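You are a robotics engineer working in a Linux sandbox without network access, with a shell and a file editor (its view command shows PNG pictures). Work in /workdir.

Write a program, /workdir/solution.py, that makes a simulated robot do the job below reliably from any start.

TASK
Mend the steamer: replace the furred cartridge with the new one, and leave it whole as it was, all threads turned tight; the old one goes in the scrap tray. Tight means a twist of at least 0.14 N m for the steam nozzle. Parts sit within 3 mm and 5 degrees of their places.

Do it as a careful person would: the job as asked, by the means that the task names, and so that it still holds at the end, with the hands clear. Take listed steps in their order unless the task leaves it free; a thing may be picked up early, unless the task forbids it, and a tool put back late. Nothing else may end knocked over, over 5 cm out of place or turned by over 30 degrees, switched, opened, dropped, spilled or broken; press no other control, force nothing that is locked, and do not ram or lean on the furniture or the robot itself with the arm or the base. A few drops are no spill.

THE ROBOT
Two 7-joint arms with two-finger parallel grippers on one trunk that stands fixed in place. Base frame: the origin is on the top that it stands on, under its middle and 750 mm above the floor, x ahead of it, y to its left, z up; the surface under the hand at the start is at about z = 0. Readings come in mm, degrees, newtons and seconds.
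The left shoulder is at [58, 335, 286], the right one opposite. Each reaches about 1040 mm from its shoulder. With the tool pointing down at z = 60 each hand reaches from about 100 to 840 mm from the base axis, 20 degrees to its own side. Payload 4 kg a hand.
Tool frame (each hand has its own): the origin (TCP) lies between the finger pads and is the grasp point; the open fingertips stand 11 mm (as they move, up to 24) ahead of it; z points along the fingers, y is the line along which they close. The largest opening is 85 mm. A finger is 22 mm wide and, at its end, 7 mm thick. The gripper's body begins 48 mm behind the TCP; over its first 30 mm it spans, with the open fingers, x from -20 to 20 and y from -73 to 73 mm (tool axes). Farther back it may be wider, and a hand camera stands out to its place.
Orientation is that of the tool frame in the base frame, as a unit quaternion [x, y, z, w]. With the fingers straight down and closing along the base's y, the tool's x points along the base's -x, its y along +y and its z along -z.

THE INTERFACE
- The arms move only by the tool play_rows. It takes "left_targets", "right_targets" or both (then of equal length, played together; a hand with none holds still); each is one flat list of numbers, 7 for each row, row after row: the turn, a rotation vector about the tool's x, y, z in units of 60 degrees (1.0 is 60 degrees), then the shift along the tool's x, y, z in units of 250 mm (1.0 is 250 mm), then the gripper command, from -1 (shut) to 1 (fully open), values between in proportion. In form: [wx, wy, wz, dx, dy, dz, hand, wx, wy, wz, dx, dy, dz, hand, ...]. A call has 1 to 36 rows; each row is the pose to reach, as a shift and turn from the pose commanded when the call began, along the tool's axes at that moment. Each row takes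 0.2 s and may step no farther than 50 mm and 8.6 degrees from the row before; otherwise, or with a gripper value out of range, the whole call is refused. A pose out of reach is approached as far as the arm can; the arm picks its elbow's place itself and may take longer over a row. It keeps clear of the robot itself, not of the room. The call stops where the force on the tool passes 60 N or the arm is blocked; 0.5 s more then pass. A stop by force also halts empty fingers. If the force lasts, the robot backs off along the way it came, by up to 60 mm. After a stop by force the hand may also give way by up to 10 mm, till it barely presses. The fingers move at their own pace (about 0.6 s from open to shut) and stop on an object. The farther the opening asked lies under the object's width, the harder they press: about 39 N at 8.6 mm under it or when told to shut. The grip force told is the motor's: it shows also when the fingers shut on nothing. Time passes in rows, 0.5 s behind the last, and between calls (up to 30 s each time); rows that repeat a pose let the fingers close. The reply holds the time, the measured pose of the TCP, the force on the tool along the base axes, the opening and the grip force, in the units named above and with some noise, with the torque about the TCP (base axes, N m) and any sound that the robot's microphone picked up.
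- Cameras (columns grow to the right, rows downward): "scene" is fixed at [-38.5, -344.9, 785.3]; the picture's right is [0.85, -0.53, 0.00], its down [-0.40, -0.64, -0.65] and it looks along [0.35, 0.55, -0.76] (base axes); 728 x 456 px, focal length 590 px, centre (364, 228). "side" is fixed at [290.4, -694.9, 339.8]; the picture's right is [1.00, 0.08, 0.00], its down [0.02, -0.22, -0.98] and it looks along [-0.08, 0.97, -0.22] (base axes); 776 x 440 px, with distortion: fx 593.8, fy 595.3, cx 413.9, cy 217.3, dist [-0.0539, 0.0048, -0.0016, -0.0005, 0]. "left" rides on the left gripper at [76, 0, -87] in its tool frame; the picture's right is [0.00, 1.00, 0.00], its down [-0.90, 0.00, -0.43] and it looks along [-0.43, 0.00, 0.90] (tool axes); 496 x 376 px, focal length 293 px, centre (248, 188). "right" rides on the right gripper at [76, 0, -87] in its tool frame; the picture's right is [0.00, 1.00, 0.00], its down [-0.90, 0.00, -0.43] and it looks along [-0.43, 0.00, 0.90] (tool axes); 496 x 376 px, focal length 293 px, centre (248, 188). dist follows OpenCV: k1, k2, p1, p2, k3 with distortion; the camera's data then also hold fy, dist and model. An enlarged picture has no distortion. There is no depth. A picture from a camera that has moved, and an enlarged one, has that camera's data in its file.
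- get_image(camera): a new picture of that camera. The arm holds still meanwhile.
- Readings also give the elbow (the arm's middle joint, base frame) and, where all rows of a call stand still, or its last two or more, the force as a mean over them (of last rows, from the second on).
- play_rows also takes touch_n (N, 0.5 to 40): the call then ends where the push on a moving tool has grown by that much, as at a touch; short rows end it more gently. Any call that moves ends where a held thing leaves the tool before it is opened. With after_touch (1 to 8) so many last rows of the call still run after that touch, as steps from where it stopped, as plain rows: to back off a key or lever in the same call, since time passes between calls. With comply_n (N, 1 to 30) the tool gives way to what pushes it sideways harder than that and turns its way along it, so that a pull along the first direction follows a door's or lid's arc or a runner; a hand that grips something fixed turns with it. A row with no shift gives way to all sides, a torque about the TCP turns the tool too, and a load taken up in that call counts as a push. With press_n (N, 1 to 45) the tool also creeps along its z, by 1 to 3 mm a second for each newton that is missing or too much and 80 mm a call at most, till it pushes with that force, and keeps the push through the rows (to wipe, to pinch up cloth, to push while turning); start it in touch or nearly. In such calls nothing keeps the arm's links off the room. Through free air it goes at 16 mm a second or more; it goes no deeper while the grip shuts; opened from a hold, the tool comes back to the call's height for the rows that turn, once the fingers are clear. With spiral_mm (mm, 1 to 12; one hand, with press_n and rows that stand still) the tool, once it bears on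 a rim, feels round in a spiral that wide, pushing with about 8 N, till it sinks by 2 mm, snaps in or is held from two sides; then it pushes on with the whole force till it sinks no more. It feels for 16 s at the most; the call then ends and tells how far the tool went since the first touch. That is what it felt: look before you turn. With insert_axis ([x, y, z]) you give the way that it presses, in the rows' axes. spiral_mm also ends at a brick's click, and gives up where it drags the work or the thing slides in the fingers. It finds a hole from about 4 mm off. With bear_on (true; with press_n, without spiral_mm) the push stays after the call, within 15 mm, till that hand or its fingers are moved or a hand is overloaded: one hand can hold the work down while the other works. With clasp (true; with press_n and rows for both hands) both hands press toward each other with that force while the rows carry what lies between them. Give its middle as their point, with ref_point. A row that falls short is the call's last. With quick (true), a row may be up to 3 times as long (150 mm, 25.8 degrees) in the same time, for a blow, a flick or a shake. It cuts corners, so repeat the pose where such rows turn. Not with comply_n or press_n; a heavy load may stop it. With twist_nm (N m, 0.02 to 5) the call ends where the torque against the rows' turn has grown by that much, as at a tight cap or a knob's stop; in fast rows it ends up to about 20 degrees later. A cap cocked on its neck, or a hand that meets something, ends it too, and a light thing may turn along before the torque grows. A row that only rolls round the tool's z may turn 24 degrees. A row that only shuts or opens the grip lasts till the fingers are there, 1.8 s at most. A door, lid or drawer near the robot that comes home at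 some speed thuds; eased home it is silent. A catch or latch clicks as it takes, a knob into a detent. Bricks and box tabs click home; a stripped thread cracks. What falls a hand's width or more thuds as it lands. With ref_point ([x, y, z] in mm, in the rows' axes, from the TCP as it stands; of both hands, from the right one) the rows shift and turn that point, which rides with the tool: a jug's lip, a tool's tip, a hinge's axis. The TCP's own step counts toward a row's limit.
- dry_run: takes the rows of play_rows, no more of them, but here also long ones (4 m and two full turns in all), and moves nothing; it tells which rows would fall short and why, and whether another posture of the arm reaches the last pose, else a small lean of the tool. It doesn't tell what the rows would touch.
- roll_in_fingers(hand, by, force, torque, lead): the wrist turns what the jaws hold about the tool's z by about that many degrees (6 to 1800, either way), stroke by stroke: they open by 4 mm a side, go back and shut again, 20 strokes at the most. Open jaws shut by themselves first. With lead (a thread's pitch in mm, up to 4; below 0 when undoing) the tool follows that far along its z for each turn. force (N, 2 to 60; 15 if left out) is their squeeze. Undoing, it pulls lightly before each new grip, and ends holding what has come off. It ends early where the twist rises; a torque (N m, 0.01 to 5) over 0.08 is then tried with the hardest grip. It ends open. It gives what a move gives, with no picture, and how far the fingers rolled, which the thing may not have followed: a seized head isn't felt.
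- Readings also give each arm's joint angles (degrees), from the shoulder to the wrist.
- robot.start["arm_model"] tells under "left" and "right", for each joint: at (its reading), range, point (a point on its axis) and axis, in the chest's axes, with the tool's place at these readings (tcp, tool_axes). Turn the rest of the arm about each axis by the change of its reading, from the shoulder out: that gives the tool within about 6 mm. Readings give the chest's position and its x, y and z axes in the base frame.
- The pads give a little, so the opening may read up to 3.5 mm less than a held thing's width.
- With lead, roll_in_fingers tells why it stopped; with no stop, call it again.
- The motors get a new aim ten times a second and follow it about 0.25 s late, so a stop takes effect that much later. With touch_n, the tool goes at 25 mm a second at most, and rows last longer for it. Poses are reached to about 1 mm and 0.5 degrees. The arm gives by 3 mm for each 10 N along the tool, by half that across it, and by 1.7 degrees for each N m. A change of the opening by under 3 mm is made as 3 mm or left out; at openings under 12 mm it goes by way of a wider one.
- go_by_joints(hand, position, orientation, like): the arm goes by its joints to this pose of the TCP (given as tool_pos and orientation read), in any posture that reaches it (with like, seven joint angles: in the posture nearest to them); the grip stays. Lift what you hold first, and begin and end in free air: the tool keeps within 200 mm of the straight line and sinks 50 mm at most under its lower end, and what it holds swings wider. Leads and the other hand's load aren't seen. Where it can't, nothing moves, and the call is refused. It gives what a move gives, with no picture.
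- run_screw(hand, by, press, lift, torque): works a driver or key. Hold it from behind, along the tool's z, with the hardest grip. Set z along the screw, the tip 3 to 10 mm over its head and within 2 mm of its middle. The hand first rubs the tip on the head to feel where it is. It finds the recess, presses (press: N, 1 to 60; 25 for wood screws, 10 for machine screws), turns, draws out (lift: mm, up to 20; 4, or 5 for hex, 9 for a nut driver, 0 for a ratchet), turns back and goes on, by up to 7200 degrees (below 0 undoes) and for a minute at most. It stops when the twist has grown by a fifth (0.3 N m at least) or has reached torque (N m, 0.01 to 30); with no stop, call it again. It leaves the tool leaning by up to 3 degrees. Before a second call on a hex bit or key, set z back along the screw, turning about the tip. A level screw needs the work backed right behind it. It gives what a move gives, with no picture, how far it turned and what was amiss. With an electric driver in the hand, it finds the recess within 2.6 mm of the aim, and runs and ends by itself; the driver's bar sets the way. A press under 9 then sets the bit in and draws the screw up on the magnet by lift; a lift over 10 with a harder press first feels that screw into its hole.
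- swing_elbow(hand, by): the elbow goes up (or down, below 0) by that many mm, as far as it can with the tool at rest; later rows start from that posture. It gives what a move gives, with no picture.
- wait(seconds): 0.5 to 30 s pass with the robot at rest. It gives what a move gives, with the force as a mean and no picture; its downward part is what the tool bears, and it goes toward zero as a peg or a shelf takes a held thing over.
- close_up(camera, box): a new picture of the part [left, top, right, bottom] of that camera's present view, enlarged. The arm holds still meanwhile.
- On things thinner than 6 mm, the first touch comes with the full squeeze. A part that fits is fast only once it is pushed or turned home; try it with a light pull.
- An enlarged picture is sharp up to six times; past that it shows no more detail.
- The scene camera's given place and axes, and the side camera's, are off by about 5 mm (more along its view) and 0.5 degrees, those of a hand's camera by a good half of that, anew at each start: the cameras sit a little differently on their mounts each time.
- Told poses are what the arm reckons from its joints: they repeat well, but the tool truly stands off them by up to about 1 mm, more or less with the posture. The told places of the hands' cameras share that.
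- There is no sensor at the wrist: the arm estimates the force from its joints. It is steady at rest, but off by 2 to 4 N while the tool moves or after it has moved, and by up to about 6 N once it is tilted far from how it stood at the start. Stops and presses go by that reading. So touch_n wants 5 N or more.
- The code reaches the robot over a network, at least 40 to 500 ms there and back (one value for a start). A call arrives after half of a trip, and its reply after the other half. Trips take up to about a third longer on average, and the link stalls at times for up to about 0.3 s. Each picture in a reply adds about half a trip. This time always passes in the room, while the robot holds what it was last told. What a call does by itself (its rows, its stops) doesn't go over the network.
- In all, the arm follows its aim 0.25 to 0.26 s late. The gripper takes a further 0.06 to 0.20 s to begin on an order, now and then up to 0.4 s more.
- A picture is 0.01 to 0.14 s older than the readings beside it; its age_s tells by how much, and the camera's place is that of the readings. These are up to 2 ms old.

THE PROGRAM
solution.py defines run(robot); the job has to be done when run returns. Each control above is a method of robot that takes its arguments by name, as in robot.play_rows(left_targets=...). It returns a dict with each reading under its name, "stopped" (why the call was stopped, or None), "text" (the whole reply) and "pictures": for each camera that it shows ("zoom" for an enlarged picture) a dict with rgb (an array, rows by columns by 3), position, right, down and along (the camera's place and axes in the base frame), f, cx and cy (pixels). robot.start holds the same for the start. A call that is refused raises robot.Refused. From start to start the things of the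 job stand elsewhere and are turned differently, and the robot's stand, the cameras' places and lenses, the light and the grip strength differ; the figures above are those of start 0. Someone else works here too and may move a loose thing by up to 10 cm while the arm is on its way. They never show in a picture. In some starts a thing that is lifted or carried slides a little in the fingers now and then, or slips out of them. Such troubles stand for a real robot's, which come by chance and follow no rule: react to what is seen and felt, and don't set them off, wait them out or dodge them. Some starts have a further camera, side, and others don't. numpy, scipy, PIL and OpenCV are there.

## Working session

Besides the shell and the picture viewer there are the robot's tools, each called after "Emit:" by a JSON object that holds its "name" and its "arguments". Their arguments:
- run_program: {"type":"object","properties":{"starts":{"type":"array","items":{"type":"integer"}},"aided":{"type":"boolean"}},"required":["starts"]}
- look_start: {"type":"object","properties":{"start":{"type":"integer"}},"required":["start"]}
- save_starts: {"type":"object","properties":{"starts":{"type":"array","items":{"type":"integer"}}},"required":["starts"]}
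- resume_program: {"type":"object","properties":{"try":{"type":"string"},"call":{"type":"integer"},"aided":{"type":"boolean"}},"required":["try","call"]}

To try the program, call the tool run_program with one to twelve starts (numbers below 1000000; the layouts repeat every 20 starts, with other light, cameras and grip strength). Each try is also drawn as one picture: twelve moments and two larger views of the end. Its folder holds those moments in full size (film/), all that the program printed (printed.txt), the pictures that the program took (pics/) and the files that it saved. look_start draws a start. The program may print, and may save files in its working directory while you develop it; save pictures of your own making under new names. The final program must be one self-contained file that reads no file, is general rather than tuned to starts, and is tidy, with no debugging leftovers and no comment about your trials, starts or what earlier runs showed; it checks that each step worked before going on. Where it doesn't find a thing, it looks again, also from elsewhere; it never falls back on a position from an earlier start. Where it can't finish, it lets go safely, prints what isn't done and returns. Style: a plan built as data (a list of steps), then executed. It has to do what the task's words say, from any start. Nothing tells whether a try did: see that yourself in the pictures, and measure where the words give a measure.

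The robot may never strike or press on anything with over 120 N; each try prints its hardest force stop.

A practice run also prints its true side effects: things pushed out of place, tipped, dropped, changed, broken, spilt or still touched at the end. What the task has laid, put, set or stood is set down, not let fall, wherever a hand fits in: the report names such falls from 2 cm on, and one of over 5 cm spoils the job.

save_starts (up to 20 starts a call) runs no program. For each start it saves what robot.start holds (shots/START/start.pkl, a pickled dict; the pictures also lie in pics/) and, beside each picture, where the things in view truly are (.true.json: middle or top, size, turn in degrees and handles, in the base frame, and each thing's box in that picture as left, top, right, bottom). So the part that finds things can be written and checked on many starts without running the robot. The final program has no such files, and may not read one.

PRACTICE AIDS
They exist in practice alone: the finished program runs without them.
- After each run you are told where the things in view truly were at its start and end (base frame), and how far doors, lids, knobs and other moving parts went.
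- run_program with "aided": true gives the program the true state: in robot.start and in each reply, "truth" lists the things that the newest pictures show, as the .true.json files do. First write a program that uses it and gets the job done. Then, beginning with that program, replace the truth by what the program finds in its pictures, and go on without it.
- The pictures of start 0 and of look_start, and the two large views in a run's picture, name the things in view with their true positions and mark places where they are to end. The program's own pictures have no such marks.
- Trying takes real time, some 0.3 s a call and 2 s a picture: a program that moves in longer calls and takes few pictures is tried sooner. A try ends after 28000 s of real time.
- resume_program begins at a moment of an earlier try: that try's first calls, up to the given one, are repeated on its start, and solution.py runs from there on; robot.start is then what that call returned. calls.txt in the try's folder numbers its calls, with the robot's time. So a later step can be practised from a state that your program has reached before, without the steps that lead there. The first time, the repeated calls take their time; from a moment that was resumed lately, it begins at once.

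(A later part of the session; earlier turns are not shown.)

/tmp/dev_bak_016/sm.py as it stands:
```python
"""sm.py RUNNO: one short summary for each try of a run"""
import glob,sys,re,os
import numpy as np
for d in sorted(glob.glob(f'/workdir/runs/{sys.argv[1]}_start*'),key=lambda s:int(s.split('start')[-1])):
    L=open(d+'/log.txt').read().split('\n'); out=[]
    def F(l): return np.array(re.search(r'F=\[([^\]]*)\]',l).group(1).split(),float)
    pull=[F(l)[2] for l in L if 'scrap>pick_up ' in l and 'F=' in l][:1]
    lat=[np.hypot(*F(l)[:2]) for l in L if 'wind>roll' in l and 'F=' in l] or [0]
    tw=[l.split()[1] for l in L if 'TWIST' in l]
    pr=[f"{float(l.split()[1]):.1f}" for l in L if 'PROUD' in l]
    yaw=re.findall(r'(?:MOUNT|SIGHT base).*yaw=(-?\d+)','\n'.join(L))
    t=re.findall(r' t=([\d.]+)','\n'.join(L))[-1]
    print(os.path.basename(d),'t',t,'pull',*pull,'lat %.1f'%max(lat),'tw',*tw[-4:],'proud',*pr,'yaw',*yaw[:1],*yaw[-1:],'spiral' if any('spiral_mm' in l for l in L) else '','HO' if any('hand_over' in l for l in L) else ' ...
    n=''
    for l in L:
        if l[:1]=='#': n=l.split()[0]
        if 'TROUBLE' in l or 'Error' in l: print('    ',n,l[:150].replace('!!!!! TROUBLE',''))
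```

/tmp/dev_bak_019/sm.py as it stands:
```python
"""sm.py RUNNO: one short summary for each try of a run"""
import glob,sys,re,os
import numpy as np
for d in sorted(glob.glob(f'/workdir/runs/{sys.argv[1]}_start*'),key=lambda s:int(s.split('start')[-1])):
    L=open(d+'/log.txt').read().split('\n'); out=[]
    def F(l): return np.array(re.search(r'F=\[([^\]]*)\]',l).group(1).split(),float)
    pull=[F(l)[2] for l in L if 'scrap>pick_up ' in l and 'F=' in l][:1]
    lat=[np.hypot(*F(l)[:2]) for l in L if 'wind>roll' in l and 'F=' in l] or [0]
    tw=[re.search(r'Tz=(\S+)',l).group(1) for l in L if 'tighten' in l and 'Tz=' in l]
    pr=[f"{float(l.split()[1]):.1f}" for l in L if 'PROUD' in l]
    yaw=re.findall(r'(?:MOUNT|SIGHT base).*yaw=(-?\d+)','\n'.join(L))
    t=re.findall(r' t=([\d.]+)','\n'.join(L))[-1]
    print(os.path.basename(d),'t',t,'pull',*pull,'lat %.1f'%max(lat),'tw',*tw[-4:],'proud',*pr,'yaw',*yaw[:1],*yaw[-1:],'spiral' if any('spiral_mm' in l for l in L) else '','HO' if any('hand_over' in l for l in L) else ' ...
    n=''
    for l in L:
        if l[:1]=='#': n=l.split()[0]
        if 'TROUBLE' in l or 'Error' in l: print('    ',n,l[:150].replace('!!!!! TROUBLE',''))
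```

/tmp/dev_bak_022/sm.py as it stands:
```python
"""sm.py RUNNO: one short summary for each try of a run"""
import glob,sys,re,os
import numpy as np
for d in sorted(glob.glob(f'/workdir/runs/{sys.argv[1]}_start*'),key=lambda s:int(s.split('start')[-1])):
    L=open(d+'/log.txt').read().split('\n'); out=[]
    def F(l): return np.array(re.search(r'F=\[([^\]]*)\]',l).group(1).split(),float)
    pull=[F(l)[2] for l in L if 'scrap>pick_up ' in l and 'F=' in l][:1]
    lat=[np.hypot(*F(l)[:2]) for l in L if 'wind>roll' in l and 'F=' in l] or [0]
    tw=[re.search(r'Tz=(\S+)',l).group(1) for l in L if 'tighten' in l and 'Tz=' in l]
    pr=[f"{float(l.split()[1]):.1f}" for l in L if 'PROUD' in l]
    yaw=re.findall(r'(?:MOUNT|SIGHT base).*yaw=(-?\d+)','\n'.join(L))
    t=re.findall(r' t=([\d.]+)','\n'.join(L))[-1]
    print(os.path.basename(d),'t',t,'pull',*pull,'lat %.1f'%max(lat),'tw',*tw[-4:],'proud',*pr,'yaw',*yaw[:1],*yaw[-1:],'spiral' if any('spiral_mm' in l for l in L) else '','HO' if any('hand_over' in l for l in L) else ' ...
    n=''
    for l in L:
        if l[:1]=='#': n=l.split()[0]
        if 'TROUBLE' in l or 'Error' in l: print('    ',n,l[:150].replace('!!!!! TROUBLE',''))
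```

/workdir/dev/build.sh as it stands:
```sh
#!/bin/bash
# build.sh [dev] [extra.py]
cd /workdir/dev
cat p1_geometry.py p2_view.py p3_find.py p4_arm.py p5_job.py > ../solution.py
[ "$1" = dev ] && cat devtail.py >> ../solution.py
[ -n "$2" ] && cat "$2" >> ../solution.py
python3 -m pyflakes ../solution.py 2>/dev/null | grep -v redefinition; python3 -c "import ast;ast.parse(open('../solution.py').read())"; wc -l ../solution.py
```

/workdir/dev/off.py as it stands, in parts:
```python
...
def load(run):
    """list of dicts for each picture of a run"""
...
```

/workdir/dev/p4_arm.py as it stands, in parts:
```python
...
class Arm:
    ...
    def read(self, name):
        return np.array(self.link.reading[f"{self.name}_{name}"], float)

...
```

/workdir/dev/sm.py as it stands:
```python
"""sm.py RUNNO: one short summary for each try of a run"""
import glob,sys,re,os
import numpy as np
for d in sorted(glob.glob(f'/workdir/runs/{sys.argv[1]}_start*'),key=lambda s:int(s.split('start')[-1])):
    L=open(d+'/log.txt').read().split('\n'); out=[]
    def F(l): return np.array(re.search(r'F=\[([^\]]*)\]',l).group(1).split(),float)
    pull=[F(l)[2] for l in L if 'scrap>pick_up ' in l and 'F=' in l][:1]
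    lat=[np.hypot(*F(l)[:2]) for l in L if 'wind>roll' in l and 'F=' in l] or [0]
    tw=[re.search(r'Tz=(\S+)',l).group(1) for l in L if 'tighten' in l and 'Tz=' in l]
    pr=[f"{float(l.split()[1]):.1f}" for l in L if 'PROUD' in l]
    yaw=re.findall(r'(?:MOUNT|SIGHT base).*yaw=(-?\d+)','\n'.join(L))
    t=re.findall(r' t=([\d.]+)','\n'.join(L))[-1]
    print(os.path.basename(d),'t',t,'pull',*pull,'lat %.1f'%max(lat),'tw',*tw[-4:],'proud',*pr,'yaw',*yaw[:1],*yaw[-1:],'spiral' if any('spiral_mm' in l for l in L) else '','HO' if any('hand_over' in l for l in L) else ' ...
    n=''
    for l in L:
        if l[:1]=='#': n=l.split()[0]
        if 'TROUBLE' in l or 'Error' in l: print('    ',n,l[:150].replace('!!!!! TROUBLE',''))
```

```bash
cd /workdir/dev; python3 sm.py 028 | cut -c1-150 | grep -v "slipped\|nowhere\|no hand"; for s in 3 10 14; do echo; grep "SIGHT new[a-z ]* True\|HOLD new" ../runs/028_start$s/log.txt | sed 's/  */ /g; s/\[[^]]*\] \[[^]]*\] -> //' | cut -c1-170 | sed -n 4,12p; done; for s in 3 10; do echo;  awk '/INJECT/{n=14} n>0&&/SIGHT noz[a-z ]* True|TROUBLE/{print; n--}' ../runs/028_start$s/log.txt | sed 's/  */ /g' | cut -c1-150; done
```

```text
028_start3 t 1189.0 pull lat 5.8 tw proud 0.6 yaw -94 -94  HO pop
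     #270  INJECT nozzle 30.0
028_start10 t 1230.2 pull lat 3.1 tw proud -0.5 yaw -100 -100 spiral HO pop
     #265  INJECT nozzle 30.0
     #315  something is in the way of the right arm
     #453  the fingers met something on their way to the nozzle
     #577  the fingers met something on their way to the nozzle
028_start13 t 543.8 pull lat 4.5 tw 0.52 0.57 0.69 0.8 proud -0.6 yaw -101 -101   pop thud snap
     #205  INJECT nozzle 30.0
028_start14 t 765.0 pull lat 6.1 tw 0.25 0.35 0.57 0.84 proud 0.3 yaw -103 -103  HO pop thud snap
     #262  INJECT nozzle 30.0

 SIGHT new cartridge True 1 0.97 0.97 [295.14 150.88 19.65] tilt=86.9 TRUE c=[294.0, 150.0, 17.0] tilt=90 yaw=85.0
 SIGHT new cartridge True 1 0.96 0.96 [294.12 150.67 17.31] tilt=88.5 TRUE c=[294.0, 150.0, 17.0] tilt=90 yaw=85.0
 SIGHT new cartridge True 1 0.89 0.89 [293.87 150.64 17.19] tilt=88.1 TRUE c=[294.0, 150.0, 17.0] tilt=90 yaw=85.0
 HOLD new cartridge 4 0.97 [ 0.27 -35.01 5.45] [ 0.02 1. -0. ] [293.98 151.39 142.5 ] tilt=88.5 TRUE c=[295.0, 150.0, 141.0] tilt=90 yaw=86.0
 HOLD new cartridge 1 0.89 [ 0.27 -34.83 4.57] [ 0.02 1. -0. ] [409.43 130.55 143.07] tilt=89.8 TRUE c=[411.0, 129.0, 141.0] tilt=91 yaw=85.0
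 SIGHT new cartridge True 1 1.0 1.0 [410.66 129.33 17.15] tilt=86.7 TRUE c=[411.0, 129.0, 17.0] tilt=90 yaw=85.0
 SIGHT new cartridge True 1 0.99 0.99 [411.07 129.69 17.6 ] tilt=87.5 TRUE c=[411.0, 129.0, 17.0] tilt=90 yaw=85.0
 HOLD new cartridge 1 0.98 [-19.96 -0.33 11.39] [1. 0. 0.01] [410.76 129.27 142.48] tilt=87.6 TRUE c=[411.0, 129.0, 142.0] tilt=90 yaw=86.0
 HOLD new cartridge 2 0.97 [-21.12 0.76 10.65] [ 1. -0.01 0.03] [381.13 128.26 216.52] tilt=46.3 TRUE c=[381.0, 128.0, 216.0] tilt=48 yaw=-159.0

 SIGHT new cartridge True 3 0.67 0.91 [120.32 244.16 15.94] tilt=90.1 TRUE c=[121.0, 244.0, 17.0] tilt=90 yaw=82.0
 SIGHT new cartridge True 1 1.0 1.0 [120.43 244.18 15.95] tilt=88.9 TRUE c=[121.0, 244.0, 17.0] tilt=90 yaw=82.0
 SIGHT new cartridge True 1 0.87 0.87 [120.35 244.27 16.28] tilt=85.8 TRUE c=[121.0, 244.0, 17.0] tilt=90 yaw=82.0
 HOLD new cartridge 1 0.91 [-1.23 34.32 6.92] [ 0.04 -1. -0.04] [120.9 244.49 146.35] tilt=86.0 TRUE c=[121.0, 244.0, 147.0] tilt=90 yaw=82.0
 HOLD new cartridge 1 0.94 [-1.22 35.14 6.68] [ 0.04 -1. -0.04] [170.43 90.66 142.49] tilt=87.6 TRUE c=[170.0, 91.0, 143.0] tilt=91 yaw=111.0
 SIGHT new cartridge True 1 0.96 0.96 [169.09 91.09 16.49] tilt=91.5 TRUE c=[170.0, 90.0, 17.0] tilt=90 yaw=112.0
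 SIGHT new cartridge True 1 1.0 1.0 [169.01 90.66 16.56] tilt=90.8 TRUE c=[170.0, 90.0, 17.0] tilt=90 yaw=112.0
 HOLD new cartridge 1 0.97 [20.43 -0.85 11.76] [-1. 0.01 -0.01] [168.62 91.77 142.14] tilt=90.8 TRUE c=[169.0, 91.0, 142.0] tilt=90 yaw=112.0
 HOLD new cartridge 1 0.86 [20.32 -0.66 12.65] [-1. 0.01 -0.01] [379.95 129.23 217.22] tilt=44.6 TRUE c=[380.0, 128.0, 217.0] tilt=44 yaw=20.0

 SIGHT new cartridge True 1 0.98 0.98 [188.4 117.36 16.18] tilt=90.7 TRUE c=[188.0, 118.0, 17.0] tilt=90 yaw=-33.0
 SIGHT new cartridge True 1 1.0 1.0 [189.04 117.45 16.56] tilt=89.0 TRUE c=[188.0, 118.0, 17.0] tilt=90 yaw=-33.0
 SIGHT new cartridge True 1 0.91 0.91 [189.3 117.29 16.36] tilt=88.1 TRUE c=[188.0, 118.0, 17.0] tilt=90 yaw=-33.0
 HOLD new cartridge 1 0.94 [-1.34 35.38 7.8 ] [ 0.02 -1. -0.02] [189.51 117.09 143.79] tilt=88.1 TRUE c=[187.0, 118.0, 145.0] tilt=90 yaw=-33.0
 HOLD new cartridge 1 0.92 [-1.34 35.47 7.82] [ 0.03 -1. -0.02] [399.65 -79.25 142.1 ] tilt=88.6 TRUE c=[398.0, -79.0, 143.0] tilt=91 yaw=-33.0
 SIGHT new cartridge True 1 0.96 0.96 [401.89 -80.79 19.44] tilt=95.7 TRUE c=[401.0, -80.0, 17.0] tilt=90 yaw=-34.0
 SIGHT new cartridge True 1 0.93 0.93 [401.89 -81.08 18.1 ] tilt=93.8 TRUE c=[401.0, -80.0, 17.0] tilt=90 yaw=-34.0
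 HOLD new cartridge 1 1.0 [19.71 -0.17 14.61] [-1. 0. -0.03] [401.89 -80.94 142.88] tilt=93.9 TRUE c=[401.0, -80.0, 142.0] tilt=90 yaw=-34.0
 HOLD new cartridge 1 0.89 [19.59 -0.46 14.48] [-1. -0. -0.03] [380.22 129.87 216.59] tilt=44.1 TRUE c=[379.0, 131.0, 216.0] tilt=40 yaw=168.0

!!!!! TROUBLE INJECT nozzle 30.0
!!!!! TROUBLE the nozzle has slipped out of the fingers
 SIGHT nozzle True 81 0.38 0.76 [230.61 -21.37 86.75] tilt=90.9 TRUE c=[232.0, -19.0, 88.0] tilt=90 yaw=-155.0
 SIGHT nozzle True 81 0.71 0.71 [232.48 -21.93 87.02] tilt=82.1 TRUE c=[232.0, -19.0, 88.0] tilt=90 yaw=-155.0
 SIGHT nozzle True 81 0.32 0.73 [234.15 -19.17 89.15] tilt=90.4 TRUE c=[232.0, -19.0, 88.0] tilt=90 yaw=-155.0
 SIGHT nozzle True 81 0.63 0.63 [232.7 -20.41 87.92] tilt=91.1 TRUE c=[232.0, -19.0, 88.0] tilt=90 yaw=-155.0
!!!!! TROUBLE no hand can get at the nozzle
 SIGHT nozzle True 81 0.46 0.71 [233.62 -21.83 90.05] tilt=87.3 TRUE c=[232.0, -19.0, 88.0] tilt=90 yaw=-155.0
 SIGHT nozzle True 81 0.28 0.71 [234.2 -19.51 88.69] tilt=90.4 TRUE c=[232.0, -19.0, 88.0] tilt=90 yaw=-155.0
 SIGHT nozzle True 81 0.62 0.62 [232.72 -20.3 87.73] tilt=91.2 TRUE c=[232.0, -19.0, 88.0] tilt=90 yaw=-155.0
!!!!! TROUBLE no hand can get at the nozzle
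 SIGHT nozzle True 81 0.33 0.77 [230.46 -21.31 86.91] tilt=90.9 TRUE c=[232.0, -19.0, 88.0] tilt=90 yaw=-155.0
 SIGHT nozzle True 81 0.7 0.7 [232.29 -21.63 86.81] tilt=82.3 TRUE c=[232.0, -19.0, 88.0] tilt=90 yaw=-155.0
 SIGHT nozzle True 81 0.33 0.73 [233.94 -19.08 88.84] tilt=90.4 TRUE c=[232.0, -19.0, 88.0] tilt=90 yaw=-155.0

!!!!! TROUBLE INJECT nozzle 30.0
!!!!! TROUBLE the nozzle has slipped out of the fingers
!!!!! TROUBLE the nozzle is nowhere to be seen
 SIGHT nozzle True 1 0.82 0.82 [ 9.99 77.37 22.14] tilt=86.2 TRUE c=[16.0, 80.0, 27.0] tilt=90 yaw=-142.0
!!!!! TROUBLE something is in the way of the right arm
 SIGHT nozzle True 81 0.74 0.74 [10.67 76.12 21.97] tilt=79.6 TRUE c=[16.0, 80.0, 27.0] tilt=90 yaw=-142.0
!!!!! TROUBLE the nozzle is nowhere to be seen
 SIGHT nozzle True 81 0.57 0.57 [19.37 78.19 30.13] tilt=73.4 TRUE c=[16.0, 80.0, 27.0] tilt=90 yaw=-142.0
 SIGHT nozzle True 1 0.82 0.82 [10.84 78.13 23.64] tilt=88.0 TRUE c=[16.0, 80.0, 27.0] tilt=90 yaw=-142.0
 SIGHT nozzle True 81 0.75 0.75 [16.44 81.5 29.12] tilt=88.3 TRUE c=[16.0, 80.0, 27.0] tilt=90 yaw=-142.0
 SIGHT nozzle True 81 0.61 0.61 [15.18 80.52 25.59] tilt=91.1 TRUE c=[16.0, 80.0, 27.0] tilt=90 yaw=-142.0
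!!!!! TROUBLE the fingers met something on their way to the nozzle
!!!!! TROUBLE the nozzle is nowhere to be seen
 SIGHT nozzle True 81 0.71 0.71 [10.92 75.95 22.36] tilt=79.1 TRUE c=[16.0, 80.0, 27.0] tilt=90 yaw=-142.0
```

```bash
cd /workdir/dev; ./build.sh; awk 'length>100{print FILENAME": "FNR": "length}' p1_geometry.py p2_view.py p3_find.py p4_arm.py p5_job.py; python3 -c "import pyflakes" ; python3 - <<'E'
import ast,re
src=open('/workdir/solution.py').read(); t=ast.parse(src)
names=[n.name for n in ast.walk(t) if isinstance(n,(ast.FunctionDef,ast.ClassDef))]+[x.id for n in t.body if isinstance(n,ast.Assign) for g in n.targets for x in ast.walk(g) if isinstance(x,ast.Name)]
print([n for n in names if len(re.findall(r'\b'+n+r'\b',src))<2])
attrs=set(re.findall(r'self\.(\w+)',src)); print([a for a in attrs if len(re.findall(r'\.'+a+r'\b',src))<2 and a not in names])
E
python3 - <<'E'
import glob,re
for d in sorted(glob.glob('/workdir/runs/02[0-8]_*')):
    import pickle
    s,rec=pickle.load(open(d+'/rec.pkl','rb')); T={}
    for c,kw,r,w in rec:
        for t in r.get('truth') or []:
            if 'yaw' in t: T[t['name']]=t
    a,b=T['steam dome'],T['cap steamer']
    if a['centre'][2]>100: print(int((a['yaw']-b['yaw']+180)%360-180),end=' ')
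E
```

```text
1548 ../solution.py
p5_job.py: 46: 102
p5_job.py: 469: 101
['run']
[]
-4 0 0 0 0 0 -2 0 -4 -1 0 0 0 0 -2 0 2 1 1 0 0 -2 0 0 0 0 -2 3 0 0 0 Traceback (most recent call last):
  File "<string>", line 1, in <module>
    import pyflakes
ModuleNotFoundError: No module named 'pyflakes'
```

```bash
cd /workdir/dev; sed -n 250,505p p5_job.py
```

```text
            raise Trouble("the views of the steamer do not agree")
        arm.mount, arm.calibrated = mount, True
        self.note(DOME, Pose(middle))

    # ---- taking hold

    def grasps(self, part, pose, roll):
        """The ways to take a part: by its top if it stands, else across it near its foot."""
        if pose.tilt < 35 or part is DOME:
            slants = (0,) if part in self.mounted else (0, 18, -18, 33, -33)
            wanted = self.arm.easy_yaw(pose.foot) + roll
            for off, slant in itertools.product(YAWS, slants):
                axes = tool_axes(wanted + off, swing(UP, pose.axis)) @ turn([0, slant, 0])
                cost = (abs(off) / 60 + abs(slant) / (8 if pose.tilt > 12 else 2)
                        + angle_between(axes[:, 2], -UP) / 10)
                yield cost, pose.at(part.grip_at - 12) - (12 + abs(slant) / 9) * axes[:, 2], axes
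            return
        across = unit(-UP + pose.axis[2] * pose.axis + 1e-3 * level(0))
        rounds, leans = range(-30, 31, 15), (0, 15, 30)
        if pose.tilt > 130:
            rounds, leans = range(0, 360, 20), (30, 45, 60)
        heights = (10,) if part is NOZZLE else (20, 14)
        for about, lean, sign, height, depth in itertools.product(
                rounds, leans, (1, -1), heights, (12, 9)):
            straight = turn(about * pose.axis) @ across
            closing = unit(np.cross(straight, pose.axis))
            fingers = turn(lean * closing) @ straight
            cost = (angle_between(fingers, -UP) / 8 + (sign < 0)
                    + (heights[0] - height + 12 - depth) / 3)
            yield cost, pose.at(height) - depth * fingers, finger_axes(fingers, sign * closing)

    @staticmethod
    def end_grasps(part, pose):
        """The ways to take a lying part by its two ends."""
        if abs(pose.tilt - 90) < 25:
            for sign, about in itertools.product((1, -1), range(-30, 31, 15)):
                fingers = turn(about * pose.axis) @ unit(-UP + pose.axis[2] * pose.axis)
                axes = finger_axes(fingers, sign * pose.axis)
                yield abs(about) / 10, pose.at(part.length / 2) - 6 * fingers, axes

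    def line_up(self, part, roll, by_ends):
        """Brings the open hand to hover over a part. Returns the pose in which to shut it."""
        opening = opening_for(part.length if by_ends else part.width)

        def best_grasp(pose):
            grasps = self.end_grasps(part, pose) if by_ends else self.grasps(part, pose, roll)
            return self.choose(grasps, opening, part)

        for _ in range(5):
            self.suit_arm_to(self.known(part).foot)
            if apart(self.arm.position, self.poses[part].foot) > 120:
                self.visit(self.seen_by(part))
            before = self.poses[part]
            grasp = best_grasp(before)
            if grasp is None:
                self.change_arms()
                grasp = best_grasp(before)
            if grasp is None:
                if part not in self.mounted:
                    del self.poses[part]
                raise NoGrasp(f"no hand can get at the {part.name}")
            position, axes = grasp
            self.arm.opening = opening
            self.travel(position - HOVER * axes[:, 2], axes)
            if not self.sight(self.seen_by(part)):
                self.find(self.seen_by(part))
                continue
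            after = self.poses[part]
            if after.near(before, part.middle, 9, 9):
                rotation = turn(swing(before.axis, after.axis))
                return after.foot + rotation @ (position - before.foot), rotation @ axes
        raise Trouble(f"the {part.name} does not stay where it was seen")

    def seen_by(self, part):
        """A cartridge in the steamer is found by the neck round it."""
        return BASE if part in self.mounted and part in CARTRIDGES else part

    def grasp(self, part, roll=0.0, by_ends=False):
        """Shuts a hand on a part where it is."""
        position, axes = self.line_up(part, roll, by_ends)
        arm, before = self.arm, self.poses[part]
        arm.move(position - HOVER * axes[:, 2], axes)
        if not arm.feel(position):
            self.spoilt.append((position, axes))
            raise Trouble(f"the fingers met something on their way to the {part.name}")
        if not self.sight(self.seen_by(part)):
            self.spoilt.append((position, axes))
            raise Trouble(f"the {part.name} is not between the fingers")
        after = self.poses[part]
        shift = at_height(after.at(part.grip_at) - before.at(part.grip_at), 0)
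        if np.linalg.norm(shift) > 12 or angle_between(after.axis, before.axis) > 30:
            raise Trouble(f"the {part.name} has been moved")
        if part in self.mounted:
            arm.move(position + shift, axes)
        arm.shut_on(part, by_ends)

    def take(self, part):
        """From here on the grasped part rides with the hand."""
        arm = self.arm
        arm.held, arm.hold = part, self.poses.pop(part).seen_from(*arm.measured())
        if part in self.mounted:
            self.mounted.remove(part)

    def lift(self, part):
        """Draws a grasped part out of its place, and puts it back if more comes along."""
        arm, pose, mounted = self.arm, self.poses[part], list(self.mounted)
        start, away = arm.position, unit(UP + pose.axis) if pose.tilt < 45 else UP
        self.take(part)
        arm.move(start + 16 * away, step=2)
        arm.move(start + 60 * away, step=4)
        if arm.read("contact_force")[2] < -15:
            arm.feel(start, step=2)
            self.release()
            self.mounted, self.poses[part] = mounted, pose
            raise Trouble(f"the {part.name} is stuck")
        self.rise()

    def pick_up(self, part):
        """Leaves a part in the hand at work, held by its top and clear of all else."""
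        if self.arm.held is not part:
            try:
                self.grasp(part)
            except NoGrasp:
                self.grasp(part, by_ends=True)
            self.lift(part)
        if self.arm.holds_by_ends():
            self.set_down(self.bare_places(part, margin=25))
            self.grasp(part)
            self.lift(part)
        if angle_between(self.arm.hold.axis, -UP) > 45:
            self.hand_over(part)

    def hand_over(self, part):
        """The other hand takes a part, held across, by its top."""
        giver, taker = self.arm, self.idle
        giver.measure_hold()
        for meeting, bearing in itertools.product(MEETINGS, (90, 120, 60, 145)):
            half = np.radians(angle_between(giver.hold.axis, -UP) / 2)
            across = np.sin(half) * level(taker.side * bearing)
            axes = Rotation.align_vectors([across + np.cos(half) * UP, across - np.cos(half) * UP],
                                          [giver.hold.axis, UP])[0].as_matrix()
            position = meeting * [1, taker.side, 1]
            taken = self.end_on(part, giver.hold.moved(position, axes), axes)
            if giver.reaches(position, axes, 0, 0) and taker.reaches(*taken, 0, HOVER):
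                break
        else:
            raise Trouble("the hands cannot meet")
        self.travel(position, axes)
        position, axes = self.end_on(part, giver.held_pose(), giver.axes)
        taker.opening = opening_for(part.width)
        taker.move(position - HOVER * axes[:, 2], axes)
        giver.measure_hold()
        position, axes = self.end_on(part, giver.held_pose(), giver.axes)
        taker.move(position - 45 * axes[:, 2], axes)
        if not taker.feel(position):
            raise Trouble("the hands met too soon")
        taker.shut_on(part)
        taker.held, taker.hold = part, giver.held_pose().seen_from(*taker.measured())
        giver.let_go()
        self.arm, self.idle = taker, giver
        giver.move(giver.position - 80 * giver.axes[:, 2], step=15)
        self.rest(giver)

    @staticmethod
    def end_on(part, pose, giver_axes):
        """The grasp from the top on a part that the other hand holds near its foot."""
        closing = unit(np.cross(giver_axes[:, 2], pose.axis))
        return pose.at(max(part.grip_at, part.length - 3)), finger_axes(-pose.axis, closing)

    # ---- setting down

    def carrying(self, place, yaw):
        """The tool's pose with the held part standing on a place, or lying if held by its ends."""
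        arm, axes = self.arm, tool_axes(yaw)
        if arm.holds_by_ends():
            return place + arm.held.radius * UP - axes @ arm.hold.at(arm.held.middle), axes
        axes = turn(swing(axes @ arm.hold.axis, UP)) @ axes
        return place - axes @ arm.hold.foot, axes

    def lower_onto(self, place, yaw, above):
        """Lowers the held part toward a place. Returns how far short of it the part stops."""
        position, axes = self.carrying(place, yaw)
        self.travel(position + above * UP, axes)
        self.arm.feel(position - 8 * UP, step=2)
        return self.arm.measured()[0][2] - position[2]

    def release(self):
        """Opens the fingers and lifts them clear."""
        arm, part = self.arm, self.arm.held
        self.poses[part] = arm.held_pose()
        arm.let_go()
        arm.move(arm.position - HOVER * arm.axes[:, 2], step=15)

    def set_down(self, places):
        """Sets the held part down on that one of the (cost, place) pairs which suits best."""
        arm, part = self.arm, self.arm.held
        arm.measure_hold()
        choice = self.choose([(cost + abs(off) / 15, *self.carrying(place, arm.yaw + off))
                              for cost, place in places for off in YAWS],
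                             opening_for(arm.read("grip_width")))
        if choice is None:
            raise Trouble(f"there is no room to set down the {part.name}")
        position, axes = choice
        place = at_height(arm.hold.moved(*choice).at(part.middle), places[0][1][2])
        self.travel(at_height(position, self.safe_height(axes)), axes)
        arm.measure_hold()
        if self.lower_onto(place, arm.yaw, above=20) > 8:
            self.spoilt.append(choice)
            raise Trouble(f"the {part.name} met something above its place")
        self.release()

    def bare_places(self, part, margin=0.0):
        """(cost, place) pairs on the bare table, near the steamer and out of the way."""
        places = np.array([(x, y, 0.0) for x in range(170, 480, 10) for y in range(-420, 430, 10)])
        reach = np.linalg.norm((places - self.arm.shoulder)[:, :2], axis=1)
        places = places[(reach > 265) & (reach < 620)]
        known = cKDTree(self.obstacles()[:, :2]).query(places[:, :2])[0]
        for other, pose in self.poses.items():
            keep_off = other.radius + (90 if other in CARTRIDGES else 0)
            known = np.minimum(known, np.linalg.norm((places - pose.foot)[:, :2], axis=1) - keep_off)
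        for place, _ in self.spoilt:
            known = np.minimum(known, np.linalg.norm((places - place)[:, :2], axis=1) + 10)
        for tolerance in (0.03, 0.045, 0.07):
            seen = np.max([bare_table(view, places, tolerance) for view in self.overviews], axis=0)
            room = np.minimum(seen + 8, known) - part.radius - margin
            cost = np.linalg.norm(places - self.poses[BASE].foot, axis=1) - 2 * np.minimum(room, 45)
            order = [index for index in np.argsort(cost) if room[index] > 18]
            if order:
                return [((cost[index] - cost.min()) / 20, places[index]) for index in order[:40:8]]
        return []

    # ---- the steps

    def survey(self):
        for position, axes in LOOKOUTS[:3]:
            self.arm.move(position, axes)
            view = self.look()
            self.overviews.append(view)
            if NEW not in self.poses:
                self.part_in(view, NEW)
            if self.tray is None:
                self.tray_in(view)
        self.known(NEW)
        if self.tray is None:
            self.search(self.tray_in, "scrap tray")

    def set_aside(self, part):
        self.pick_up(part)
        self.set_down(self.bare_places(part))
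        if not self.sight(part) or self.poses[part].tilt > 8:
            raise Trouble(f"the {part.name} does not stand where it was put")

    def wind(self, part, angle, **options):
        """Turns the gripped nozzle on its thread. Returns False if a twist ended that."""
        arm, before = self.arm, self.arm.axes
        free = arm.roll(angle, THREAD_LEAD * angle * UP, **options)
```

```bash
cd /workdir/dev; ls; wc -l p*.py; cat build.sh; awk 'length>120{print FILENAME":"FNR": "length}' p*.py
```

```text
build.sh
devtail.py
ed.py
hd.py
i1.py
i2.py
i3.py
i4.py
i5.py
inj.py
lg.sh
mk.sh
mont.py
off.py
p1_geometry.py
p2_view.py
p2_vision.py
p3_find.py
p4_arm.py
p5_job.py
pr.sh
sm.py
t1.py
t2.py
t3.py
t30.py
t31.py
t32.py
t33.py
t34.py
t35.py
t36.py
t37.py
t38.py
t39.py
t4.py
t40.py
t41.py
t42.py
t43.py
t44.py
t45.py
t46.py
t47.py
t48.py
t5.py
t6.py
t7.py
t8.py
t9.py
tw.py
x.py
x9.py
xlib.py
  130 p1_geometry.py
  173 p2_view.py
  178 p2_vision.py
  212 p3_find.py
  282 p4_arm.py
  751 p5_job.py
 1726 total
#!/bin/bash
# build.sh [dev] [extra.py]
cd /workdir/dev
cat p1_geometry.py p2_view.py p3_find.py p4_arm.py p5_job.py > ../solution.py
[ "$1" = dev ] && cat devtail.py >> ../solution.py
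[ -n "$2" ] && cat "$2" >> ../solution.py
python3 -m pyflakes ../solution.py 2>/dev/null | grep -v redefinition; python3 -c "import ast;ast.parse(open('../solution.py').read())"; wc -l ../solution.py
```

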